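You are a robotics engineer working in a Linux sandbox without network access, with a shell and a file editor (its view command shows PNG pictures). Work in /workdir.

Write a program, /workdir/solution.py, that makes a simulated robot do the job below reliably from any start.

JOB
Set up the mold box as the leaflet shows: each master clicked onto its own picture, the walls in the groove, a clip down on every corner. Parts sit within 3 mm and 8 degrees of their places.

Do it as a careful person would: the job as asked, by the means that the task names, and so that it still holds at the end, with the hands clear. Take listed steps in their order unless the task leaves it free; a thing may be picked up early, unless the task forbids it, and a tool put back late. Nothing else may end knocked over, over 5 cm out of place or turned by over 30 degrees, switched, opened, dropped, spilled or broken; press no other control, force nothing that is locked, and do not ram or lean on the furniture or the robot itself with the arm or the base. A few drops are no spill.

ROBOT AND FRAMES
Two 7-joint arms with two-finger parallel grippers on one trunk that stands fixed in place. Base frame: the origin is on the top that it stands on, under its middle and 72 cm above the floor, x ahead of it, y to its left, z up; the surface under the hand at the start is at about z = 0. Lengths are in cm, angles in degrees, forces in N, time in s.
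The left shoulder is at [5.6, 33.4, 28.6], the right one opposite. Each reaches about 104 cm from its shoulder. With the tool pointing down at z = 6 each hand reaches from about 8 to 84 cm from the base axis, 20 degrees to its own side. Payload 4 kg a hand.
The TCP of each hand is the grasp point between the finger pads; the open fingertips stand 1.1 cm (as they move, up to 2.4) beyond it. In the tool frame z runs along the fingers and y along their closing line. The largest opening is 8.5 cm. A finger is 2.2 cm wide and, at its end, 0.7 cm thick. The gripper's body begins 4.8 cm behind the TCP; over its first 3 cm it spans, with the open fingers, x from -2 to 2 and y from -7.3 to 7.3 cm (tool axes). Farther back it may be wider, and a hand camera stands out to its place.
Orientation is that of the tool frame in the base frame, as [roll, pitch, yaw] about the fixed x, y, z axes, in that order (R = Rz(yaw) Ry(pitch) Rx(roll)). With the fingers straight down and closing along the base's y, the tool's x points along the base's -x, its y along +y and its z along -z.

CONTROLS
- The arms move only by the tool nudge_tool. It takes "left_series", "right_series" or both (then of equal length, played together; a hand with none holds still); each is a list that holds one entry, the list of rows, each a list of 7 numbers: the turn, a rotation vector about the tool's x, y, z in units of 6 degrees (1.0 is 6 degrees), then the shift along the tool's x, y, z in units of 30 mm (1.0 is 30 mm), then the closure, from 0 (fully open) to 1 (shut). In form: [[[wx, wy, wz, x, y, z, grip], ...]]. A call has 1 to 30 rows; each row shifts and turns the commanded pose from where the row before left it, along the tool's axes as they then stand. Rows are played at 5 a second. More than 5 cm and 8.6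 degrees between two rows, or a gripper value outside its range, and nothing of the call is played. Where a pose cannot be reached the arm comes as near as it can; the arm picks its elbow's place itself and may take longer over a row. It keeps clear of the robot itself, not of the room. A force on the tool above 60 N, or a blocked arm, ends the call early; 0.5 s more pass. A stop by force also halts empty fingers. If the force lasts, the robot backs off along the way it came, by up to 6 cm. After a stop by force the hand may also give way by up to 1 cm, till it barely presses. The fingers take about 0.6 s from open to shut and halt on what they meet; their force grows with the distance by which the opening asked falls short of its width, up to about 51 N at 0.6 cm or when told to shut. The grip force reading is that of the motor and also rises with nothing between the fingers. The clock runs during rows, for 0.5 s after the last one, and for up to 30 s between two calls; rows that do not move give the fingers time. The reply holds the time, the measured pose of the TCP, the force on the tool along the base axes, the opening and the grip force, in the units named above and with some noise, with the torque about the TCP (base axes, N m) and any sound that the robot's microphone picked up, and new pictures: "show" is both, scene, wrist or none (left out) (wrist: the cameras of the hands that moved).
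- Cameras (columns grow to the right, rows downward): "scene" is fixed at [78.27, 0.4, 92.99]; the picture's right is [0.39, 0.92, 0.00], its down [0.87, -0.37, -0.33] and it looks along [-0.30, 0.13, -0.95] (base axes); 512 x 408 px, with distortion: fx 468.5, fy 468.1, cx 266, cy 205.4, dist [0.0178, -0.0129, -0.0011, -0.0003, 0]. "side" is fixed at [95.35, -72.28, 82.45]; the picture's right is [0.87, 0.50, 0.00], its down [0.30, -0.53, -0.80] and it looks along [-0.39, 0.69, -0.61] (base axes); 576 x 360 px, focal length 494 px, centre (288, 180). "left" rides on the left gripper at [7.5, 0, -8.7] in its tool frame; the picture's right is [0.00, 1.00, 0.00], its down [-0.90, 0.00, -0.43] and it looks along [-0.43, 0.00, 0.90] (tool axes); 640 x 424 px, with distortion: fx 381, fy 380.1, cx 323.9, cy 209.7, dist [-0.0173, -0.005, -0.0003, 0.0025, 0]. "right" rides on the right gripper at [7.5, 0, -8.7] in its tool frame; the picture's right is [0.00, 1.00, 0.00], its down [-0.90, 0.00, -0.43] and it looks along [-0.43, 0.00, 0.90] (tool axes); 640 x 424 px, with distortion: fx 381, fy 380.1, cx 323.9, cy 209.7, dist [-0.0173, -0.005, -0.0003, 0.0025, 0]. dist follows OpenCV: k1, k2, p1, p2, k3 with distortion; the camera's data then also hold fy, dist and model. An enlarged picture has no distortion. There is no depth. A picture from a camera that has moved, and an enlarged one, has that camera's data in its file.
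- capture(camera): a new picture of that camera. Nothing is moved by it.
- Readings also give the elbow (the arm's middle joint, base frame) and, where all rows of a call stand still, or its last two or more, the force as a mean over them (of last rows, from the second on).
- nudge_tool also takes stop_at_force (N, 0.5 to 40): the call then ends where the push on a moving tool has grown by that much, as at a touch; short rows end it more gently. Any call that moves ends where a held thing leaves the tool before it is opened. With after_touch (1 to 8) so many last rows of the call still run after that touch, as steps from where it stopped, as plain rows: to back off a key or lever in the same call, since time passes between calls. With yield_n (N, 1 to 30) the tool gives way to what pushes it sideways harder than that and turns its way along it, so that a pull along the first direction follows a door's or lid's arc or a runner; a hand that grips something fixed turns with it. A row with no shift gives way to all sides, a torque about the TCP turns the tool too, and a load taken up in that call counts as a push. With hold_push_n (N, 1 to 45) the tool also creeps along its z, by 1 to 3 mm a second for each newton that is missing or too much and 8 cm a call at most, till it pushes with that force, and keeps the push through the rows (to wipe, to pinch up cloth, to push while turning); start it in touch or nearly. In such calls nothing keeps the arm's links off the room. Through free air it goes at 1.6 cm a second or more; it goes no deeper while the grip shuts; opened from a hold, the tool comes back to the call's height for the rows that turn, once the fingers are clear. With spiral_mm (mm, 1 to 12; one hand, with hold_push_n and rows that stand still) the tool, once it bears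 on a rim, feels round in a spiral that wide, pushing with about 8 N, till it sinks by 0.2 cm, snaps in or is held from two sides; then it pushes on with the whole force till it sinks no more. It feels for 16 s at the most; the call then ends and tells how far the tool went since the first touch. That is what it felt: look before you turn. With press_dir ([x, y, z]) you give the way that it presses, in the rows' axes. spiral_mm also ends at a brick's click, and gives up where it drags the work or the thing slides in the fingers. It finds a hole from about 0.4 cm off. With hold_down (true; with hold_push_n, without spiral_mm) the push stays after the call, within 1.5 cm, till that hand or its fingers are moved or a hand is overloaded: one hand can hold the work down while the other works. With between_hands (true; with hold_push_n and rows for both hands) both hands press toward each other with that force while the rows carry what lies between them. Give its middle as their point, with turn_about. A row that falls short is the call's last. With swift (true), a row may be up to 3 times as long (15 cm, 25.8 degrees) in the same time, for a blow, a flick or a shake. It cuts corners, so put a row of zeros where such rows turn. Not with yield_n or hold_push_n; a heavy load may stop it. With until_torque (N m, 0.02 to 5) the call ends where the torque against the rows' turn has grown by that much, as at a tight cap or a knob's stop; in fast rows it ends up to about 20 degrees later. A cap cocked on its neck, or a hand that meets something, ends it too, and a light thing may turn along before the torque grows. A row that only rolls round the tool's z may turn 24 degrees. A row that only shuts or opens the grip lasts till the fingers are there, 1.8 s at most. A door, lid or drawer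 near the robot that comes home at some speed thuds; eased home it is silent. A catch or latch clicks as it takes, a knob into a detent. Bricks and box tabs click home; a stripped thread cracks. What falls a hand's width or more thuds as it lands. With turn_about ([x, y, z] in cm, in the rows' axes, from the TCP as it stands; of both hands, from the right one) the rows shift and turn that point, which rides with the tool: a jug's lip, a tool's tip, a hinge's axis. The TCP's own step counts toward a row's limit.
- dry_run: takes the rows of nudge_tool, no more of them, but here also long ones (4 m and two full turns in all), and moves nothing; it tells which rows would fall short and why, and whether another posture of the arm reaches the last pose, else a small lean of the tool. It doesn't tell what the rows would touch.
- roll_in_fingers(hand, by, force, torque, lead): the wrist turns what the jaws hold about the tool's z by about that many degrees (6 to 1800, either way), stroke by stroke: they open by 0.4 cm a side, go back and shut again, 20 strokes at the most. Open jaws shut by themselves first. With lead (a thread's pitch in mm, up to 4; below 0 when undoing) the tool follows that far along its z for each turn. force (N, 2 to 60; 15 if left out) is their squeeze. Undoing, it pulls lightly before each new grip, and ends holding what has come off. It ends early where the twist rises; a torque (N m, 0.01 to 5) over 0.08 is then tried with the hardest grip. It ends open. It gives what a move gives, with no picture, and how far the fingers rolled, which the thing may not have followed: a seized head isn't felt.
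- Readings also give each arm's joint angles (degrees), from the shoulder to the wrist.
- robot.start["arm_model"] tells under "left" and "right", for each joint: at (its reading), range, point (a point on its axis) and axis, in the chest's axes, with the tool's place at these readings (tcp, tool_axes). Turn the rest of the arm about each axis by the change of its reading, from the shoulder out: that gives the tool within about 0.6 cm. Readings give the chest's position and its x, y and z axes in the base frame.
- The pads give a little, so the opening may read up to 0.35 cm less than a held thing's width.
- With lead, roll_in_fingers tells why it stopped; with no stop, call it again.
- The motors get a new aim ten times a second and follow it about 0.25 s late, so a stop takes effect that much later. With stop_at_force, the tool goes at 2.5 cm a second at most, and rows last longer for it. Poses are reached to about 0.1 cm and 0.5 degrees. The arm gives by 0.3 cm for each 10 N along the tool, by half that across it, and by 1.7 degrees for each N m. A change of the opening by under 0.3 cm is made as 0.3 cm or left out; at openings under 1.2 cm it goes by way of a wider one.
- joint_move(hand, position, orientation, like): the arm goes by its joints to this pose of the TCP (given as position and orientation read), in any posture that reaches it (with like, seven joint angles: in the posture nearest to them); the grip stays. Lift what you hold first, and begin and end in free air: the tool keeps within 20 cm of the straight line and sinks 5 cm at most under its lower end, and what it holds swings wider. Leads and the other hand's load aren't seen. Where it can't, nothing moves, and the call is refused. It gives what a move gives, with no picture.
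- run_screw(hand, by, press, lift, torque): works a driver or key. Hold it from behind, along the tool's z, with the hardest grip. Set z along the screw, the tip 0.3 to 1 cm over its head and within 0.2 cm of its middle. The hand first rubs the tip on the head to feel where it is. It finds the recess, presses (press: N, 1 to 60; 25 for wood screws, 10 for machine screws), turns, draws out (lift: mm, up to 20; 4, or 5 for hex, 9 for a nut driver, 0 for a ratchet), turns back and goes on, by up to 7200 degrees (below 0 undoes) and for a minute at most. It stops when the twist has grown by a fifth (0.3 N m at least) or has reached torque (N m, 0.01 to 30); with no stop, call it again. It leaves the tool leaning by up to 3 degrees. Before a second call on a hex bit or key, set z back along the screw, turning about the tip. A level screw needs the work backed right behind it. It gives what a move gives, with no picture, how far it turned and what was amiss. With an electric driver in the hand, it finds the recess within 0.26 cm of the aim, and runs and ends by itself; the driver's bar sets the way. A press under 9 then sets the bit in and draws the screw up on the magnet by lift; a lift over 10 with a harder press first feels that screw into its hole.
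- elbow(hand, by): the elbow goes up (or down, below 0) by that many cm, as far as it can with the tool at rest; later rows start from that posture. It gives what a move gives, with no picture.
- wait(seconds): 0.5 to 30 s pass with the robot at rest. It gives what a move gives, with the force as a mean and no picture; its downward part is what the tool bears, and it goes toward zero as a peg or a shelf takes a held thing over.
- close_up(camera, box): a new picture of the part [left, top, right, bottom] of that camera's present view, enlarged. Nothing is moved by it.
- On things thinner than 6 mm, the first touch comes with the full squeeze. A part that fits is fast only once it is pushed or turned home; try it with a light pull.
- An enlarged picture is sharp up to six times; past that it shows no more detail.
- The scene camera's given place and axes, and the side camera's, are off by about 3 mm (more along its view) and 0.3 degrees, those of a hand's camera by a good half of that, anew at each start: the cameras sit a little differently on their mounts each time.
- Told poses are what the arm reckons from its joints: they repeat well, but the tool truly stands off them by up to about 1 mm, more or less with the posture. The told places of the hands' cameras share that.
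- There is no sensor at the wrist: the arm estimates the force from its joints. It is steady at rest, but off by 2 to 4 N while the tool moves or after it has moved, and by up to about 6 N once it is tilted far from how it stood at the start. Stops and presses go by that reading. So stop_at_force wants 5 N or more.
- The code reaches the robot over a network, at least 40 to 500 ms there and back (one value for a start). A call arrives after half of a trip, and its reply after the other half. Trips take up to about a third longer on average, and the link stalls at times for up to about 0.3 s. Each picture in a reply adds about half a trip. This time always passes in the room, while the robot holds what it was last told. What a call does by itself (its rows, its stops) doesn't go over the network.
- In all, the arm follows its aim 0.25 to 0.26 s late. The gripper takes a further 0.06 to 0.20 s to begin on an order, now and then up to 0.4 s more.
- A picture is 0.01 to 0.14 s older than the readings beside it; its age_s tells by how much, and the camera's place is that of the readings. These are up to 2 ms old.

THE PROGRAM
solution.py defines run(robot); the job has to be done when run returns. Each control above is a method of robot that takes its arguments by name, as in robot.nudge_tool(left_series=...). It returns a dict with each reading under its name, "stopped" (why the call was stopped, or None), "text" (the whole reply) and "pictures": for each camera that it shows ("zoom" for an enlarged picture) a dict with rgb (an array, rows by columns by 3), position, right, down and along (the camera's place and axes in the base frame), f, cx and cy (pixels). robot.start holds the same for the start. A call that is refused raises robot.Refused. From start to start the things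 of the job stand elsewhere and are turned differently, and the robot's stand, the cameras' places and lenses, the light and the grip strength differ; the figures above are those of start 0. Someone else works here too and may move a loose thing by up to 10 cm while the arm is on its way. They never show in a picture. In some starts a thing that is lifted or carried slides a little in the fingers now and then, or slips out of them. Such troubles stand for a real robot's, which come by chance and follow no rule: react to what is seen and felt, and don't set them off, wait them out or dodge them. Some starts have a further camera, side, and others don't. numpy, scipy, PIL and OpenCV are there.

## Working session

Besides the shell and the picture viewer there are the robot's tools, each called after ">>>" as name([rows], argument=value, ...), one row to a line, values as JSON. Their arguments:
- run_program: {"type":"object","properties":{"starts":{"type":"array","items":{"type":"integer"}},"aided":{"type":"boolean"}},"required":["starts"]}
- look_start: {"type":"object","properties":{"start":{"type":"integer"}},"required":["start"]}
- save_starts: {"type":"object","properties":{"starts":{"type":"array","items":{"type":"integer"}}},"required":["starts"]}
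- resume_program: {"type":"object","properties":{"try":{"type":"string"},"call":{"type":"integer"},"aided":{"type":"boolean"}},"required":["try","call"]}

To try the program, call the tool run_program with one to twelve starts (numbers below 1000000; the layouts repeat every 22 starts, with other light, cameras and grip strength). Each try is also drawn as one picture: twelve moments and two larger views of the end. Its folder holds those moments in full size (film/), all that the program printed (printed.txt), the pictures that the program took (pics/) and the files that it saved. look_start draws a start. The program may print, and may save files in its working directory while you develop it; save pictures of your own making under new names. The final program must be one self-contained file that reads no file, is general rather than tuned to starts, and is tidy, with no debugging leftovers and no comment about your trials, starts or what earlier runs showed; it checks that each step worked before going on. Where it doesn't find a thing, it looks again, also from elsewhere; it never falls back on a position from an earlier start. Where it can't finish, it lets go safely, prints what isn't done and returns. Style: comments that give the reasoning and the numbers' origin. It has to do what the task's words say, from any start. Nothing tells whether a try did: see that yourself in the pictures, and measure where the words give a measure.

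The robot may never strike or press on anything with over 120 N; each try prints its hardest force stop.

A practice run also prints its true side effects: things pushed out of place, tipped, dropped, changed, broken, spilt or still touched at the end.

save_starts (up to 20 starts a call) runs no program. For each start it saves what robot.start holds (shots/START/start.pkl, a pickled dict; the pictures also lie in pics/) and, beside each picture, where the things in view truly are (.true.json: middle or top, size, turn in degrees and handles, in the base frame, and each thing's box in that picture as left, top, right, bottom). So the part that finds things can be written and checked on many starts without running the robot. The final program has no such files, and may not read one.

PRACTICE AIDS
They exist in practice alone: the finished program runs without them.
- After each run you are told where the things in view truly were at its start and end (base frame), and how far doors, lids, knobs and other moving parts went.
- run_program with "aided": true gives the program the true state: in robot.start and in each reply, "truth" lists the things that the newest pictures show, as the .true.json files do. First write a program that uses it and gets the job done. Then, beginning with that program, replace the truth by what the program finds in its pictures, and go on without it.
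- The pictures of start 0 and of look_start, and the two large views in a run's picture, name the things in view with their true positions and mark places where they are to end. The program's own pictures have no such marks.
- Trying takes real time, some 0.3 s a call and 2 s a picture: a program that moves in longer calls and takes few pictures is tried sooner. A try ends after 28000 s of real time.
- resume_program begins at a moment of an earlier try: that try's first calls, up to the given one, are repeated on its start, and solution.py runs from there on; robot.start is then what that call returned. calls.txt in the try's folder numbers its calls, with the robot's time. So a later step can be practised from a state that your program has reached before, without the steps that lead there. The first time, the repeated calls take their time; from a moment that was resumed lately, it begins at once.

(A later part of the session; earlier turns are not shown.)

```bash
cd /workdir && cat src/50_bench.py
```

```text
# ---------------------------------------------------------------------------------- bench

KIT = {"star": 1, "heart": 1, "drop": 1, "long wall": 2, "short wall": 2, "clip": 4}
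WALLS = ("long wall", "short wall")
# The share of a model's edges that a true fit finds. Walls show fewer, being translucent.
CONVINCING = {"star": 0.75, "heart": 0.75, "drop": 0.75, "clip": 0.68, "long wall": 0.5, "short wall": 0.5}
UNSURE = 0.35  # the share of teal pixels that speaks neither for nor against a wall
HUES = {"heart": -10, "clip": 29, "star": 53, "drop": 222}  # pink, orange, yellow and blue
LEAFLET_LEAN = Pose(R=turn(-27 * X))  # about its lower edge, which is the x axis of its frame
LEAFLET = Box.between((-21.5, -0.8, 0), (21.5, 1.5, 30.2)).moved(LEAFLET_LEAN)
TABLE = Box.between((0, -100, -10), (120, 100, 0))
PLATE_BOX = Box.between((*PLATE_HALF, 0), (-PLATE_HALF[0], -PLATE_HALF[1], BOARD_TOP - PLATE_TOP))
HOLDER = Box.between((-2.9, -0.8, -WALL_HALF), (2.9, 0.8, 1.4 - WALL_HALF))  # in its wall's frame


def tealness(image):
    red, green, blue = np.moveaxis(image, 2, 0)
    return np.minimum(green, blue) - red - 0.5 * abs(blue - green)


def has_hue(hue, kind):
    return abs((hue - HUES[kind] + 180) % 360 - 180) < 18


class Part:
    def __init__(self, kind, pose):
        self.kind, self.shape, self.pose = kind, SHAPES[kind], pose
        self.seat = None  # its pose in the plate's frame, once it has been put in place
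        self.home = False  # whether it has also been pressed down
        self.keyed = kind != "star"  # whether it is known how its socket is turned
        self.seen_close = False

    @property
    def box(self):
        return self.shape.box.moved(self.pose)

    def lies_at(self, pose):
        """Takes on a pose that was seen, in the turn nearest to the last, but a wall top up."""
        self.pose = self.shape.nearest_twin(pose, self.pose)
        if self.kind in WALLS and self.pose.tilt() > 91:
            self.pose = self.pose @ Pose(R=turn(180 * X))


class Bench:
    """Where the things on the table are believed to be."""

    def __init__(self):
        self.plate = self.board = self.leaflet = None
        self.parts, self.holders = [], []
        self.walls_handled = False

    @property
    def loose(self):
        return [part for part in self.parts if not part.seat]

    def seated(self, kinds=KIT):
        return [part for part in self.parts if part.seat and part.kind in kinds]

    def loose_walls(self):
        """The kinds of wall that aren't all in the groove."""
        return [kind for kind in WALLS if len(self.seated([kind])) < KIT[kind]]

    def missing(self):
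        return [kind for kind, count in KIT.items() if sum(part.kind == kind for part in self.parts) < count]

    def in_holder(self, wall):
        here = HOLDER.moved(wall.pose).pose
        offs = [holder.pose.inverse() @ here for holder in self.holders]
        return any((abs(off.p) < (1.5, 0.6, 0.3)).all() and abs(off.R[0, 0]) > np.cos(np.radians(6)) for off in offs)

    def note_holder(self, part):
        """A wall that stands on the board stands in a holder, which stays there. Once walls have
        been handled, one may also have fallen so; from then on known holders are only corrected."""
        standing = part.kind in WALLS and part.pose.tilt() < 10 and abs(part.pose.p[2] - BOARD_TOP - WALL_HALF) < 0.3
        if standing and (not self.walls_handled or self.in_holder(part)):
            holder = HOLDER.moved(part.pose)
            self.holders = [holder] + [other for other in self.holders if gap([holder], [other]) > 0]

    def ground(self, points):
        """The height of plate, board or table under the points; rims count for the lower one."""
        heights = np.zeros(len(points))
        for pose, half, top in ((self.board, BOARD_HALF, BOARD_TOP), (self.plate, PLATE_HALF, PLATE_TOP)):
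            heights[(abs(pose.inverse()(points)[:, :2]) < np.subtract(half, 0.5)).all(1)] = top
        return heights

    def hover(self, shape, pose):
        """How far the part is above the ground."""
        corners = pose(shape.corners)
        return (corners[:, 2] - self.ground(corners)).min()

    def grounded(self, shape, pose, eye):
        """The pose slid along the line of sight until the part touches the ground."""
        ray = pose.p - eye
        for _ in range(2):
            pose = pose.shifted(-ray * self.hover(shape, pose) / ray[2])
        return pose

    def obstacles(self, but=None):
        """Everything that stands on the table or the board."""
        return [PLATE_BOX.moved(self.plate), LEAFLET.moved(self.leaflet), *self.holders,
                *[part.box for part in self.parts if part is not but]]

    def clearance(self, boxes, but=None):
        """How clear the boxes are; the ground's height is known better, so its gap counts more."""
        return min(3 * gap(boxes, [TABLE, BOARD.box.moved(self.board), PLATE_BOX.moved(self.plate)]),
                   gap(boxes, self.obstacles(but)[1:]))

    def put_plate(self, pose):
        self.plate = pose
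        for part in self.seated():
            part.pose = pose @ part.seat

    def find_plate(self, view):
        """Roughly where the white plate is, anywhere in reach."""
        return scan(view, view.smooth.min(2), np.vstack([border(6.9, 5.15), border(4.8, 3.0)]), border(9.2, 7.4),
                    lattice(np.arange(20, 75, 0.7), np.arange(-40, 40, 0.7), PLATE_TOP), range(0, 180, 6))

    def find_board(self, view):
        """The board lies round the plate, and is bluer than the wooden table."""
        board = scan(view, view.smooth[..., 2] / (view.smooth[..., 0] + 1), border(29.3, 15.3), border(31, 17),
                     square(12, 0.6) + (*self.plate.p[:2], BOARD_TOP),
                     heading(self.plate.R[:, 0]) + np.arange(-15, 16, 1.5))
        self.board = refine(BOARD, board, [view], (0.5, 0.4, 0.3, 0.2, 0.2), SLIDING)

    def find_leaflet(self, view):
        """The white leaflet leans back from the board's long edge that is nearer the robot."""
        def margin(half_width, bottom):
            return LEAFLET_LEAN([(x, 0, bottom) for x in np.linspace(-half_width, half_width, 16)]
                                + [(s * half_width, 0, z) for s in (-1, 1) for z in np.arange(2, 16, 1.5)])

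        front = self.board @ flat(0, 0, 0, 0 if self.board.R[:, 1] @ self.board.p < 0 else 180)
        white = cv2.morphologyEx(view.smooth.min(2), cv2.MORPH_CLOSE, np.ones((5, 5)))
        self.leaflet = scan(view, white, margin(20.3, 0.7), margin(22, -1),
                            front(lattice(np.arange(-22, 22, 0.7), np.arange(15, 34, 0.7), -BOARD_TOP)),
                            heading(front.R[:, 0]) + np.arange(-16, 17, 2))

    def fits(self, kind, view, guesses):
        """The fits near the guesses, for a part that rests on something.

        A picture tells a part's distance only to about 2 %. Within that the part is taken to
        touch the ground, and to lie flat unless a tilted pose fits clearly better.
        """
        shape, eye, fits = SHAPES[kind], view.camera.p, []
        for guess in guesses:
            if kind in WALLS and abs(guess.R[2]).max() > 0.9999:
                guess = self.grounded(shape, guess, eye)
                pose = slid(shape, [Pose(guess.p, turn(yaw * Z) @ guess.R) for yaw in np.arange(-4, 4.1, 1)],
                            view, square(0.4, 0.05))
            else:
                pose = refine(shape, guess, [view], COARSE + FINE)
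            up = max((*pose.R.T, *-pose.R.T), key=lambda axis: axis[2])
            hover, doubt = self.hover(shape, pose), 0.15 + 0.025 * np.linalg.norm(pose.p - eye)
            if angle_between(up, Z) < 25:
                level = self.grounded(shape, Pose(pose.p, turn(swing(up, Z)) @ pose.R), eye)
                fits.append(Fit(shape, refine(shape, level, [view], COARSE[2:] + FINE, SLIDING), [view]))
                fits[-1].merit += 0.05 * fits[-1].length
            if abs(hover) < doubt and angle_between(up, Z) > (20 if kind in WALLS else 9):
                fits.append(Fit(shape, pose, [view]))
                fits[-1].pose = self.grounded(shape, pose, eye)
            elif doubt < hover < 7:
                fits.append(Fit(shape, pose, [view]))
                fits[-1].merit -= 0.1 * fits[-1].length
        return [fit for fit in fits if self.credible(kind, view, fit.pose)]

    def credible(self, kind, view, pose):
        """A fit doesn't count if it is mostly hidden, goes through something else, or has the
        wrong colour. A glossy top may glare white; a master still differs from all around it."""
        shape, solid = SHAPES[kind], [PLATE_BOX.moved(self.plate), *[part.box for part in self.seated(WALLS)]]
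        if kind in WALLS:
            return gap([shape.box.moved(pose)], solid) > -0.4
        solid += self.holders + [part.box for part in self.loose if part.kind in WALLS]
        inside = pose(0.7 * shape.points)
        shown = view.shows(inside) & ~view.falls_on([LEAFLET.moved(self.leaflet)], inside)
        if shown.mean() < 0.4 or gap([Box(pose, (0.3, 0.3, 0.3))], solid) < 0:
            return False
        colours = view.sample(view.project(inside[shown])[None])
        hue, saturation, value = cv2.cvtColor(colours, cv2.COLOR_RGB2HSV)[0].T
        around = view.smooth[view.outline(pose(1.4 * shape.corners)) & ~view.outline(pose(1.1 * shape.corners))]
        blends = np.linalg.norm(around - np.median(colours[0], axis=0), axis=1) < 16  # grey levels
        return ((has_hue(hue, kind) | (saturation < 0.25) & (value > 170)).mean() > 0.6
                and (kind == "clip" or blends.sum() < 0.15 * len(blends)))

    def identify(self, kinds, view, near, slack):
        """Which of the kinds lies within slack of near, and how, as (kind, fit).

        A tilted pane can look like any other, so walls are first tried standing and lying flat.
        Edge-on, their length shows mainly in how much of the teal patch they cover; an empty
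        holder has much the same edges, but isn't teal.
        """
        def lying(tilt, yaws):
            return [turn(yaw * Z) @ turn(tilt * X) for yaw in yaws]

        found = []
        rounds = [[(near, None), *[(near, lying(tilt, range(0, 360, 8))) for tilt in (0, 90, 180)]]]
        if kinds[0] in WALLS:
            rounds = [[(view.on_level(view.project(near), BOARD_TOP + height), lying(tilt, range(0, 180, 3)))
                       for tilt, height in ((0, WALL_HALF), (90, 0.25))], [(near, None)]]
            panes = self.panes(view)
        for searches in rounds:
            for kind, (middle, attitudes) in itertools.product(kinds, searches):
                shape, count = SHAPES[kind], 2 + (kind in WALLS) if attitudes else 8
                for fit in self.fits(kind, view, search(shape, view, middle, slack, count, attitudes)):
                    if kind in WALLS:
                        share, area = view.cover(panes, fit.pose(shape.corners))
                        fit.merit += 6 * (share - UNSURE) * area
                        fit.share = share  #dbg
                        if share < UNSURE + 0.05:
                            continue
                    found.append((kind, fit))
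            kind, fit = max(found, key=lambda pair: pair[1].merit, default=(None, None))
            if fit and fit.quality > CONVINCING[kind]:
                break
        return kind, fit

    def panes(self, view, but=None):
        """How much each pixel looks like a wall that isn't yet accounted for: teal, or glaring."""
        image = view.smooth * self.white_balance(view)
        glare = (image.mean(2) / 25 - 5) * ~view.outline(self.plate(PLATE.corners))
        panes = np.clip(np.maximum(tealness(image) / 8, glare), 0, 1)
        for part in self.seated(WALLS):
            if part is not but:
                panes[view.outline(part.pose(part.shape.corners))] = UNSURE
        return panes

    def white_balance(self, view):
        """The factors that turn the board into a grey of 100."""
        points = self.board(lattice(np.arange(-29, 29, 0.5), np.arange(-15, 15, 0.5), 0))
        points = points[view.shows(points) & (self.ground(points) == BOARD_TOP)]
        colours = view.sample(view.project(points)[None])[0] if len(points) > 50 else view.smooth.reshape(-1, 3)
        return 100 / np.maximum(np.median(colours, axis=0), 1)

    def spots(self, view):
        """Places in a wide picture that stand out from the surface around them, as (place,
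        whether it is like a wall): first the walls, then the rest with the likeliest first."""
        xs, ys = np.arange(-42, 42, 0.25), np.arange(-26, 26, 0.25)
        points = self.board(lattice(xs, ys, 1.0))
        grid = points.reshape(len(xs), len(ys), 3)
        image = view.sample(view.project(grid), view.rgb) * self.white_balance(view)

        def on(boxes):
            return view.falls_on([Box(box.pose, box.half + 0.4) for box in boxes], points).reshape(grid.shape[:2])

        valid = view.shows(points).reshape(grid.shape[:2]) & ~on([LEAFLET.moved(self.leaflet)])
        valid = cv2.erode(valid.astype(np.uint8), np.ones((5, 5), np.uint8))
        teal = valid * (tealness(image) > 6) * ~on([part.box for part in self.seated(WALLS)])
        teal = cv2.morphologyEx(teal, cv2.MORPH_CLOSE, np.ones((5, 5)))
        _, _, stats, middles = cv2.connectedComponentsWithStats(teal)
        for area, (column, row) in sorted(zip(stats[1:, 4], middles[1:].tolist()), reverse=True)[:8]:
            if area > 25:
                yield view.on_level(view.project(grid[int(row), int(column)]), BOARD_TOP + WALL_HALF), True
        # A part differs from its surroundings in every direction, which edges and strips don't.
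        # The wider ring is for two clips that touch.
        image = cv2.GaussianBlur(image, (0, 0), 1.5)
        salience = np.max([np.min([np.linalg.norm(image - np.roll(image, shift, (0, 1)), axis=2)
                                   for shift in arc((0, 0), radius / 0.25, 0, 346).round().astype(int)], 0) / radius
                           for radius in (2.3, 4.2)], 0)
        salience[on(self.obstacles())] *= 0.2  # what is known already comes last
        salience = cv2.GaussianBlur(salience, (0, 0), 2.5) * valid
        hue, saturation, _ = np.moveaxis(cv2.cvtColor(image, cv2.COLOR_RGB2HSV), 2, 0)
        promise = salience * (0.3 + saturation * np.any([has_hue(hue, kind) for kind in HUES], 0))
        peaks = (salience == cv2.dilate(salience, np.ones((9, 9)))) & (salience > 1.5)
        for spot in grid[peaks][np.argsort(-promise[peaks])[:16]]:
            yield spot, False
```

```bash
cd /workdir && cat src/70_survey.py
```

```text
# -------------------------------------------------------------------------- moving about

OVER_ALL = Box.between((0, -100, 0), (120, 100, 7.2))  # the finished box is 7 cm high
RESTING_JOINTS = [-13, 8, 0, 88, 0, 84, 145]  # elbow up and a little outward, for either arm


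class Robot:
    """The arms and cameras at the bench: getting about, and finding things."""

    def __init__(self, robot):
        self.robot = robot
        self.hands = [Hand(robot, side) for side in ("left", "right")]
        self.cameras = [Camera(robot, name) for name in ("scene", "side") if name in robot.start["pictures"]]
        self.bench = Bench()
        self.oriented = False
        self.mirages = []  # what a far camera took for a part, and a close look didn't find
        self.mishaps = collections.Counter()  # for each hand and grip

    def other(self, hand):
        return self.hands[hand is self.hands[0]]

    def route(self, hand, goal):
        """Up, across and down to the goal, no higher than needed, so that nothing can fall far."""
        obstacles = [OVER_ALL]
        if self.bench.leaflet:
            obstacles.append(LEAFLET.moved(self.bench.leaflet))
        if not self.other(hand).parked:
            obstacles += self.other(hand).boxes(self.other(hand).pose)
        for height in range(10 if self.bench.leaflet else 36, 39, 2):
            up, across = hand.pose.raised(height), goal.raised(height)
            poses = hand.path([up, across], 6, 20)[len(hand.path([up], 6, 20)) - 1:]
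            if all(gap(hand.boxes(pose), obstacles) > 0.8 for pose in poses):
                break
        return [up, across, goal]

    def travel(self, hand, goal, alone=True):
        if alone:
            self.park(self.other(hand))
        hand.move(*self.route(hand, goal))
        hand.settle(goal, 0.3)

    def park(self, hand):
        """Takes the hand aside, out of the scene camera's view, and resets the arm's posture."""
        if hand.parked:
            return
        hand.move(*self.route(hand, hand.facing(np.array([42, 42 * hand.outward, 36]), 35)))
        if abs(hand.reading("joint angles") - RESTING_JOINTS).max() > 30:
            try:
                hand.note(self.robot.joint_move(hand=hand.side, position=hand.reading("position").tolist(),
                                                orientation=hand.reading("orientation").tolist(), like=RESTING_JOINTS))
            except self.robot.Refused:
                pass  # the arm works in its present posture too
        hand.parked = True

    def sight_plate(self, camera, guess, load=None):
        """The plate's pose in an enlarged picture, or None if it isn't near the guess."""
        covered = [part.kind for part in self.bench.seated(PEG_X) if part.home]
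        shape, view = plate_shape(*covered), camera.zoom(guess(PLATE.corners), 2.0)
        # Walls count a little wider, since the groove's lips hardly show beside them.
        view.blockers += [Box(guess @ part.seat, part.shape.box.half + (-0.05 if part.kind in covered else 0.25))
                          for part in self.bench.seated()]
        if load:
            view.blockers.append(load)
        # Until a far camera is corrected, its distance is off, and so the plate's size in it.
        freedom = SLIDING if self.oriented else motions([Z], [X, Y, Z])

        def fitted(pose):
            return Fit(shape, refine(shape, pose, [view], COARSE + FINE, freedom), [view])

        fits = [fitted(guess)]
        if fits[0].quality < 0.92 or not self.bench.plate:
            # The rim and the plate's foot show about 3 mm apart, and either may have been caught.
            fits += [fitted(fits[0].pose @ Pose(shift)) for shift in square(0.3, 0.3)]
            for end in (0,) if covered else (0, 180):  # only the pictures tell its ends apart
                poses = [guess @ flat(0, 0, 0, end + yaw) for yaw in np.arange(-7.5, 8, 1.5)]
                fits.append(fitted(slid(shape, poses, view, square(1.8, 0.12))))
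        fit = best(fits)
        dbg('plate', camera.name, [round(f.quality, 2) for f in (fits[0], fit, fits[-1])], round(fit.length), D(guess.inverse() @ fit.pose), view=view, items=[(shape, fit.pose)])  #dbg
        return fit.pose if fit.quality > 0.6 and fit.length > 15 else None

    def find_plate(self):
        for camera in self.cameras * 2:
            pose = self.bench.plate and self.sight_plate(camera, self.bench.plate)
            if not pose:
                guess = self.bench.find_plate(camera.whole())
                if self.bench.plate and turned(guess, self.bench.plate) > 90:
                    guess = guess @ flat(0, 0, 0, 180)
                pose = self.sight_plate(camera, guess)
            if pose:
                ray = pose.p - camera.mount.p
                return self.bench.put_plate(pose.shifted(ray * (PLATE_TOP - pose.p[2]) / ray[2]))
        raise Setback("the plate isn't to be seen")

    def get_bearings(self):
        """Finds plate, board and leaflet, and uses the plate to correct every camera's pose."""
        bench = self.bench
        for hand in self.hands:
            self.park(hand)
        self.find_plate()
        view = self.cameras[0].whole()
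        bench.find_board(view)
        bench.find_leaflet(view)
        for hand in self.hands:
            views, mounts = [], []
            for twist in (40, 150, 260):
                self.travel(hand, hand.facing(bench.plate.p + 12 * Z, twist))
                views.append(hand.camera.zoom(bench.plate(PLATE.corners), 2.5))
                mounts.append(hand.reckoned.inverse() @ views[-1].told)
            hand.camera.mount = mean_pose(mounts)
            hand.camera.correction, bench.plate = calibrate(views, bench.plate)
            dbg('calibrated', D(hand.camera.correction), D(bench.plate), Fit(PLATE, bench.plate, views).quality)  #dbg
            if Fit(PLATE, bench.plate, views).quality < 0.75:
                hand.camera.correction = Pose()
                raise Setback("the plate has moved")
        self.park(hand)
        for camera in self.cameras:
            seen = self.sight_plate(camera, bench.plate)
            if seen and np.linalg.norm(seen.p - bench.plate.p) < 4:
                true = bench.plate @ seen.inverse() @ camera.mount @ camera.correction
                camera.correction = camera.mount.inverse() @ true
        view = self.cameras[0].whole()
        bench.find_board(view)
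        bench.find_leaflet(view)
        self.oriented = True

    def picture_of(self, camera, points, margin, but=None):
        """An enlarged picture that knows which walls, holders and seated parts are in the way."""
        view = camera.zoom(points, margin)
        view.blockers += [part.box for part in self.bench.parts
                          if (part.kind in WALLS or part.seat) and part is not but]
        view.blockers += self.bench.holders
        return view

    def sight_part(self, camera, part):
        """Looks for a loose part where it is believed to be. Returns the picture if it is there."""
        bench, wall = self.bench, part.kind in WALLS
        view = self.picture_of(camera, part.pose(part.shape.corners), 2.5 if wall else 1.5, part)
        if wall:
            kind, fit = bench.identify(bench.loose_walls(), view, part.pose.p, 2.8)
        else:
            kind = part.kind
            fits = bench.fits(kind, view, [slid(part.shape, [part.pose], view, square(0.8, 0.05))])
            if not fits or best(fits).quality < CONVINCING[kind] + 0.05:
                fits.append(bench.identify([kind], view, part.pose.p, 1.4)[1])
            fit = best(filter(None, fits))
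        dbg('sight', camera.name, kind, fit and (round(fit.quality, 2), round(getattr(fit, 'share', 1), 2), D(fit.pose), D(part.pose.inverse() @ fit.pose)), truth(part.kind, part.pose), view=view, items=[(SHAPES[kind or part.kind], fit.pose if fit else part.pose)])  #dbg
        if not fit or fit.quality < CONVINCING[kind] - 0.08:
            return None
        part.kind, part.shape = kind, SHAPES[kind]
        unmoved = alike(part.shape, fit.pose, part.pose, 1.0, 15)
        part.keyed &= kind != "star" or unmoved
        part.seen_close = bool(camera.hand) or part.seen_close and unmoved
        part.lies_at(fit.pose)
        bench.note_holder(part)
        return view

    def discover(self, camera):
        """Examines what stands out in a camera's view until the kit is complete.

        A hand's camera also checks what only the far ones have seen, and overrules them.
        """
        bench, close = self.bench, bool(camera.hand)

        def settled(parts):
            return any(part.seat or part.seen_close or not close for part in parts)

        for spot, wall in bench.spots(camera.whole()):
            peers = [part for part in (bench.loose if wall else bench.parts) if (part.kind in WALLS) == wall]
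            known = [part for part in peers if gap([Box(Pose(spot), (0, 0, 0))], [part.box]) < 0.4]
            kinds = [kind for kind in bench.missing() if (kind in WALLS) == wall]
            if not kinds or settled(known):
                continue
            view = self.picture_of(camera, spot, 10 if wall else 4, *known[:1])
            kinds = bench.loose_walls() if wall else sorted({*kinds, *[part.kind for part in known]})
            kind, fit = bench.identify(kinds, view, spot, 4 if wall else 2)
            dbg('spot', camera.name, np.round(spot, 1), fit and (kind, round(fit.quality, 2), round(fit.length), D(fit.pose), truth(kind, fit.pose)), view=view, items=[(SHAPES[kind], fit.pose)] if fit else [])  #dbg
            if not fit or fit.quality < CONVINCING[kind] or fit.length < 5:
                continue
            # A picture on the plate looks much like its master.
            if (kind in PEG_X and fit.quality < 0.85
                    and np.linalg.norm(fit.pose.p - bench.plate((PEG_X[kind], 0, 0.5))) < 2):
                continue
            if not close and any(old.kind == kind and alike(old.shape, old.pose, fit.pose, 1.0)
                                 for old in self.mirages):
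                continue
            same = [part for part in peers if np.linalg.norm(part.pose.p - fit.pose.p) < (2.8 if wall else 1.0)]
            if not settled(same):
                bench.parts = [part for part in bench.parts if part not in same]
                if kind in bench.missing():
                    part = Part(kind, fit.pose)
                    part.lies_at(fit.pose)
                    part.seen_close = close
                    bench.parts.append(part)
                    bench.note_holder(part)

    def forget(self, part):
        self.bench.parts.remove(part)
        self.mirages.append(part)

    def survey(self):
        """Checks the loose parts from afar and finds the missing ones, from close by if need be."""
        bench = self.bench
        for hand in self.hands:
            self.park(hand)
        for part in bench.loose:
            if not self.sight_part(self.cameras[0], part):
                bench.parts.remove(part)
        for camera in self.cameras:
            if bench.missing():
                self.discover(camera)
        for x, y in itertools.product((0, -22, 22), (-9, 9)):
            if bench.missing():
                self.discover(self.overlook(bench.board((x, y, 0)), 24, 20).camera)

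    def overlook(self, point, height, twist):
        """Takes the handier hand above the point, or as far off it as the leaflet demands."""
        leaflet, ways = self.bench.leaflet, []
        for hand in self.hands:
            for shift in range(0, 20, 2):
                pose = hand.facing(point + height * Z - shift * leaflet.R[:, 1], twist)
                if gap(hand.boxes(pose), [LEAFLET.moved(leaflet)]) > 2:
                    break
            ways.append((hand.strain(pose) + 0.3 * hand.parked, hand, pose))
        _, hand, pose = min(ways, key=lambda way: way[0])
        self.travel(hand, pose)
        return hand

    def offset(self, camera, part):
        """How far from its seat a picture shows the part; infinite if it doesn't show there.
        Being too high shows as a shift, since the camera looks at a slant."""
        wall = part.kind in WALLS
        pose, shape = part.pose, IN_SEAT[part.kind]
        view = camera.zoom(pose(shape.corners), 1.0)
        if wall:
            view.blockers += [other.box for other in self.bench.seated() if other is not part]
            dbg('teal', np.round(view.cover(self.bench.panes(view, part), pose(shape.corners)), 2))  #dbg
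            if view.cover(self.bench.panes(view, part), pose(shape.corners))[0] < UNSURE + 0.05:
                return np.inf
        axes = pose.R.T[wall:2]  # a wall's ends seldom show, and the groove holds it lengthwise
        near = slid(shape, [pose], view, square(0.5, 0.05)[:, wall:2] @ axes)
        fit = Fit(shape, refine(shape, near, [view], COARSE[2:] + FINE, motions([Z], axes)), [view])
        dbg('sits', camera.name, part.kind, round(fit.quality, 2), round(fit.length), D(pose.inverse() @ fit.pose), truth(part.kind, pose), view=view, items=[(shape, fit.pose)])  #dbg
        found = fit.quality > CONVINCING[part.kind] - 0.15 and turned(fit.pose, pose) < 8
        return np.linalg.norm(fit.pose.p - pose.p) if found else np.inf
```

```bash
cd /workdir && python dev/odd.py 034_start3011 | grep -v " teal \| plan \| dry " | sed -n 1,140p | cut -c1-200; ls runs/034_start3011/pics | wc -l; cat dev/m; ls dev
```

```text
== 034_start3011
#94 231s rested heart <-0.03 -0.01 0.06|0.2 -0.1 -0.0> TRUE [60.3, -23.9, 1.6] y90.0 t0
#112 263s   > nudge_tool {} [stopped in row 12 (right hand): the held thing left the tool; the commanded pose is now th]
#112 263s SETBACK the heart slipped out of the fingers [(8.52, ), (0.0, stopped in row 12 (right hand): the held thing left the tool; the comm)]
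#118 273s sits left heart 0.43 14 <0.11 0.26 0.00|0.0 0.0 0.6> TRUE [47.9, -6.1, 3.0] y140.0 t0 [o034]
#121 279s sits left heart 0.44 13 <-0.13 -0.04 0.00|0.0 0.0 0.1> TRUE [47.9, -6.1, 3.0] y140.0 t0 [o036]
#124 284s sits left heart 0.45 13 <0.19 -0.32 0.00|0.0 0.0 -2.4> TRUE [47.9, -6.1, 3.0] y140.0 t0 [o038]
#134 292s sight scene heart ((0.7), 1, <50.17 -3.65 3.62|103.8 -103.3 -15.0>, <0.01 0.04 0.67|0.2 -158.8 -44.7>) TRUE [47.9, -6.1, 3.0] y140.0 t0 [o047]
#139 315s sight right heart ((0.54), 1, <50.21 -3.81 3.28|119.4 -118.0 12.0>, <0.07 -0.22 0.30|28.5 -1.4 3.1>) TRUE [47.9, -6.1, 3.0] y140.0 t0 [o049]
#139 315s SETBACK the heart isnt where it was [(8.52, ), (4.6, )]
#153 324s spot scene [63.6  5.8  2. ] (heart, (0.51), 15, <63.72 5.52 1.55|0.0 -0.0 -139.1>, TRUE [47.9, -6.1, 3.0] y140.0 t0) [o060]
#204 434s spot left [62.8 -5.2  2. ] (heart, (0.54), 13, <62.51 -4.35 2.51|-153.1 -42.8 55.4>, TRUE [47.9, -6.1, 3.0] y140.0 t0) [o106]
#273 591s spot left [75.1 34.3  2. ] (heart, (0.51), 8, <75.90 35.43 1.49|-18.2 -89.9 -132.0>, TRUE [47.9, -6.1, 3.0] y140.0 t0) [o165]
#277 591s SETBACK no heart can be taken [(8.52, ), (4.6, )]
#405 886s spot left [50.1  0.   2. ] (heart, (0.71), 3, <50.14 0.34 3.40|-151.9 79.9 29.5>, TRUE [47.9, -6.1, 3.0] y140.0 t0) [o278]
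#415 886s SETBACK no heart can be taken [(8.52, ), (4.6, )]
#430 924s spot scene [63.6  5.8  2. ] (heart, (0.51), 15, <63.65 5.55 1.55|0.0 -0.0 -132.0>, TRUE [47.9, -6.1, 3.0] y140.0 t0) [o300]
#479 1029s spot left [62.8 -5.2  2. ] (heart, (0.71), 10, <61.08 -3.98 3.90|-143.2 -47.9 65.7>, TRUE [47.9, -6.1, 3.0] y140.0 t0) [o344]
#550 1182s spot left [75.1 34.3  2. ] (heart, (0.51), 8, <75.86 35.84 1.50|89.1 14.7 14.7>, TRUE [47.9, -6.1, 3.0] y140.0 t0) [o404]
#554 1182s SETBACK no heart can be taken [(8.52, ), (4.6, )]
#686 1462s SETBACK no heart can be taken [(8.52, ), (4.6, )]
#818 1744s SETBACK no heart can be taken [(8.52, ), (4.6, )]
#945 2028s spot left [50.1  0.   2. ] (heart, (0.71), 3, <50.13 0.34 3.40|-152.1 79.4 29.0>, TRUE [47.9, -6.1, 3.0] y140.0 t0) [o745]
#954 2028s SETBACK no heart can be taken [(8.52, ), (4.6, )]
#968 2067s spot scene [63.6  5.8  2. ] (heart, (0.51), 15, <63.72 5.52 1.55|0.0 -0.0 -139.1>, TRUE [47.9, -6.1, 3.0] y140.0 t0) [o765]
#1014 2164s spot left [62.8 -5.2  2. ] (heart, (0.56), 8, <62.35 -4.30 2.58|-152.9 -35.5 65.5>, TRUE [47.9, -6.1, 3.0] y140.0 t0) [o806]
#1080 2308s spot left [75.1 34.3  2. ] (heart, (0.51), 8, <76.06 35.85 1.50|89.1 14.7 14.7>, TRUE [47.9, -6.1, 3.0] y140.0 t0) [o862]
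#1084 2308s SETBACK no heart can be taken [(8.52, ), (4.6, )]
#1098 2344s spot scene [63.6  5.8  2. ] (heart, (0.51), 15, <63.72 5.52 1.55|0.0 -0.0 -139.2>, TRUE [47.9, -6.1, 3.0] y140.0 t0) [o877]
#1144 2440s spot left [62.8 -5.2  2. ] (heart, (0.58), 8, <62.31 -4.31 2.59|-152.2 -37.1 64.9>, TRUE [47.9, -6.1, 3.0] y140.0 t0) [o918]
#1216 2585s SETBACK no heart can be taken [(8.52, ), (4.6, )]
#1230 2622s spot scene [63.6  5.8  2. ] (heart, (0.52), 15, <63.66 5.54 1.55|-0.0 -0.0 -132.3>, TRUE [47.9, -6.1, 3.0] y140.0 t0) [o990]
#1349 2872s SETBACK no heart can be taken [(8.52, ), (4.6, )]
#1364 2911s spot scene [63.6  5.8  2. ] (heart, (0.52), 15, <63.66 5.54 1.55|0.0 -0.0 -132.3>, TRUE [47.9, -6.1, 3.0] y140.0 t0) [o1105]
#1414 3018s spot left [62.8 -5.2  2. ] (heart, (0.57), 8, <62.34 -4.32 2.59|-152.4 -36.6 65.1>, TRUE [47.9, -6.1, 3.0] y140.0 t0) [o1150]
#1485 3171s spot left [75.1 34.3  2. ] (heart, (0.63), 13, <75.64 35.74 1.50|89.0 15.9 15.9>, TRUE [47.9, -6.1, 3.0] y140.0 t0) [o1211]
#1486 3171s SETBACK no heart can be taken [(8.52, ), (4.6, )]
#1500 3212s spot scene [63.6  5.8  2. ] (heart, (0.51), 15, <63.69 5.54 1.55|0.0 -0.0 -132.4>, TRUE [47.9, -6.1, 3.0] y140.0 t0) [o1223]
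#1546 3311s spot left [62.8 -5.2  2. ] (heart, (0.52), 13, <62.56 -4.45 2.47|-161.7 -25.4 58.5>, TRUE [47.9, -6.1, 3.0] y140.0 t0) [o1264]
#1618 3457s SETBACK no heart can be taken [(8.52, ), (4.6, )]
#1678 3598s spot left [62.8 -5.2  2. ] (heart, (0.56), 8, <62.37 -4.33 2.58|-152.9 -35.4 65.5>, TRUE [47.9, -6.1, 3.0] y140.0 t0) [o1378]
#1750 3748s SETBACK no heart can be taken [(8.52, ), (4.6, )]
#1766 3788s spot scene [63.6  5.8  2. ] (heart, (0.52), 15, <63.66 5.54 1.55|0.0 -0.0 -132.2>, TRUE [47.9, -6.1, 3.0] y140.0 t0) [o1452]
#1815 3892s spot left [62.8 -5.2  2. ] (heart, (0.52), 13, <62.55 -4.45 2.47|-161.6 -24.7 58.5>, TRUE [47.9, -6.1, 3.0] y140.0 t0) [o1496]
#1889 4043s SETBACK no heart can be taken [(8.52, ), (4.6, )]
#1903 4084s spot scene [63.6  5.8  2. ] (heart, (0.52), 15, <63.72 5.52 1.55|-0.0 -0.0 -139.3>, TRUE [47.9, -6.1, 3.0] y140.0 t0) [o1571]
#1949 4182s spot left [62.8 -5.2  2. ] (heart, (0.58), 8, <62.33 -4.32 2.59|-152.3 -36.8 65.0>, TRUE [47.9, -6.1, 3.0] y140.0 t0) [o1612]
#2021 4327s SETBACK no heart can be taken [(8.52, ), (4.6, )]
press [16] low [0.14]
3598
#!/bin/bash
# m cols width run:o1,o2 run:o3
cd /workdir; c=$1; w=$2; shift 2; f=""
for a in "$@"; do r=$(ls -d runs/${a%%:*}); for n in $(echo ${a##*:} | tr , ' '); do f="$f $(printf '%s/o%03d.jpg' $r $((10#$n)))"; done; done
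python dev/mont.py view/a.png $c $w $f
both
build.sh
c1.py
c2.py
c3.py
cal7.pkl
data.py
debug.py
e1.py
e2.py
e3.py
e4.py
e5.py
e6.py
ed.py
final.sh
fits0.pkl
fits1.pkl
junk0.pkl
junk1.pkl
lib.py
looks.pkl
m
meas.py
meas2.py
meas3.py
mont.py
odd.py
p1.py
summ.py
summ2.py
t1.py
t10.py
t11.py
t12.py
t13.py
t14.py
t15.py
t16.py
t17.py
t18.py
t19.py
t2.py
t3.py
t4.py
t5.py
t6.py
t7.py
t8.py
t9.py
tb.py
util.py
x_lib.py
```

```bash
cd /workdir && dev/m 3 460 034_start3011:34,47,49 && cat dev/debug.py && ls runs/034_start3011/pics | sed -n 1,200p | tr '\n' ' ' | cut -c1-3000; sed -n 130,160p runs/034_start3011/calls.txt | cut -c1-160
```

```text
import builtins, time as _time, os as _os
_S = {'n': 0, 't': 0.0, 'truth': [], 'log': None, 'k': 0}
def D(p):
    return '<%s|%s>' % (' '.join('%.2f' % v for v in p.p), ' '.join('%.1f' % v for v in turn_vector(p.R)))
def said(h):
    skip = ('time', 'left_', 'right_', 'chest', 'left joints', 'right joints', 'truth', 'pictures')
    return ' / '.join(l[:70] for l in h.reply['text'].split('\n') if not l.startswith(skip) and 'as was asked' not in l)
def truth(kind, pose):
    c = [t for t in _S['truth'] if kind in t['name']]
    if not c: return ''
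    t = min(c, key=lambda t: np.linalg.norm(t['centre'] - pose.p))
    return 'TRUE %s y%s t%s' % (t['centre'], t['yaw'], t['tilt'])
def dbg(*a, view=None, items=()):
    if _S['log'] is None: _S['log'] = open('log.txt', 'w')
    tag = ''
    if view is not None:
        _S['k'] += 1; tag = '[o%03d]' % _S['k']
        im = view.rgb[:, :, ::-1].copy()
        for shape, pose in items:
            P = pose(shape.points[shape.visible(pose.inverse()(view.camera.p))]); P = P[view.shows(P)] if len(P) else P
            for u in view.project(P): cv2.circle(im, tuple(int(x) for x in np.round(u * 8)), 9, (0, 255, 0), -1, cv2.LINE_AA, 3)
        cv2.imwrite('o%03d.jpg' % _S['k'], im, [cv2.IMWRITE_JPEG_QUALITY, 80])
    txt = ' '.join(str(x) for x in a).replace('np.float64', '').replace('np.float32', '').replace("'", '')
    builtins.print('#%d %.0fs' % (_S['n'], _S['t']), txt, tag, file=_S['log'], flush=True)
class wrap:
    def __init__(s, r): s._r = r
    def __getattr__(s, k):
        v = getattr(s._r, k)
        if k in ('start', 'Refused') or not callable(v): return v
        def f(**kw):
            _S['n'] += 1
            r = v(**kw)
            if 'time' in r: _S['t'] = r['time']
            if r.get('truth'): _S['truth'] = r['truth']
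            extra = [l[:90] for l in r["text"].split("\n") if l.startswith(("sound", "heard", "stopped")) and "as was asked" not in l or 'out of reach' in l] if k != 'dry_run' else []
            if extra: dbg('  >', k, {a: b for a, b in kw.items() if 'series' not in a}, extra)
            return r
        return f

def too_many():
    _S['bad'] = _S.get('bad', 0) + 1
    return _S['bad'] >= 16
000_left.json 000_left.png 000_right.json 000_right.png 000_scene.json 000_scene.png 000_side.json 000_side.png 005_scene.json 005_scene.png 006_zoom.json 006_zoom.png 007_scene.json 007_scene.png 010_zoom.json 010_zoom.png 013_zoom.json 013_zoom.png 016_zoom.json 016_zoom.png 020_zoom.json 020_zoom.png 023_zoom.json 023_zoom.png 026_zoom.json 026_zoom.png 029_zoom.json 029_zoom.png 030_zoom.json 030_zoom.png 031_scene.json 031_scene.png 032_scene.json 032_scene.png 033_zoom.json 033_zoom.png 034_zoom.json 034_zoom.png 035_zoom.json 035_zoom.png 036_zoom.json 036_zoom.png 038_zoom.json 038_zoom.png 039_zoom.json 039_zoom.png 041_zoom.json 041_zoom.png 043_zoom.json 043_zoom.png 045_zoom.json 045_zoom.png 047_zoom.json 047_zoom.png 048_zoom.json 048_zoom.png 054_zoom.json 054_zoom.png 056_zoom.json 056_zoom.png 061_zoom.json 061_zoom.png 069_zoom.json 069_zoom.png 073_zoom.json 073_zoom.png 078_zoom.json 078_zoom.png 079_zoom.json 079_zoom.png 092_zoom.json 092_zoom.png 093_zoom.json 093_zoom.png 1001_left.json 1001_left.png 1002_zoom.json 1002_zoom.png 1003_zoom.json 1003_zoom.png 1004_zoom.json 1004_zoom.png 1005_zoom.json 1005_zoom.png 1006_zoom.json 1006_zoom.png 1007_zoom.json 1007_zoom.png 1008_zoom.json 1008_zoom.png 1009_zoom.json 1009_zoom.png 1010_zoom.json 1010_zoom.png 1011_zoom.json 1011_zoom.png 1012_zoom.json 1012_zoom.png 1013_zoom.json 1013_zoom.png 1014_zoom.json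 1014_zoom.png 1015_zoom.json 1015_zoom.png 1016_zoom.json 1016_zoom.png 1019_zoom.json 1019_zoom.png 1020_zoom.json 1020_zoom.png 1021_zoom.json 1021_zoom.png 1022_zoom.json 1022_zoom.png 1023_zoom.json 1023_zoom.png 1024_zoom.json 1024_zoom.png 1025_zoom.json 1025_zoom.png 1026_zoom.json 1026_zoom.png 1027_zoom.json 1027_zoom.png 1028_zoom.json 1028_zoom.png 1029_scene.json 1029_scene.png 1030_zoom.json 1030_zoom.png 1031_zoom.json 1031_zoom.png 1032_zoom.json 1032_zoom.png 1033_zoom.json 1033_zoom.png 1034_zoom.json 1034_zoom.png 1035_zoom.json 1035_zoom.png 1036_zoom.json 1036_zoom.png 1037_zoom.json 1037_zoom.png 1038_zoom.json 1038_zoom.png 1039_zoom.json 1039_zoom.png 1040_zoom.json 1040_zoom.png 1041_side.json 1041_side.png 1042_zoom.json 1042_zoom.png 1043_zoom.json 1043_zoom.png 1044_zoom.json 1044_zoom.png 1045_zoom.json 1045_zoom.png 1046_zoom.json 1046_zoom.png 1047_zoom.json 1047_zoom.png 1048_zoom.json 1048_zoom.png 1049_zoom.json 1049_zoom.png 1050_zoom.json 1050_zoom.png 1051_zoom.json 1051_zoom.png 1052_zoom.json 1052_zoom.png 1053_zoom.json 1053_zoom.png 1055_left.json 1055_left.png 1056_zoom.json 1056_zoom.png 1057_zoom.json 1057_zoom.png 1058_zoom.json 1058_zoom.png 1059_zoom.json 1059_zoom.png 1060_zoom.json 1060_zoom.png 1061_zoom.json 1061_zoom.png 1062_zoom.json 1062_zoom.png 1063_zoom.json 1063_zoom.png 1064_zoom.json 1064_zoom.png 1065_zoom.json 1065_zoom.png 1066_zoom.json 1066_zoom.png 
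130 299.9 s close_up
131 300.7 s close_up
132 301.4 s close_up
133 302.1 s close_up
134 302.8 s close_up
135 304.6 s close_up
136 308.6 s dry_run
137 310.5 s nudge_tool
138 315.1 s nudge_tool
139 315.5 s close_up
140 319.1 s nudge_tool
141 323.7 s nudge_tool
142 324.1 s close_up
143 325.2 s close_up
144 327.3 s close_up
145 329.3 s close_up
146 331.3 s close_up
147 333.3 s close_up
148 334.1 s close_up
149 334.8 s close_up
150 335.5 s close_up
151 336.2 s close_up
152 336.9 s capture
153 337.7 s close_up
154 340.2 s close_up
155 342.6 s close_up
156 345.0 s close_up
157 347.5 s close_up
158 349.9 s close_up
159 352.4 s close_up
160 354.8 s close_up
```

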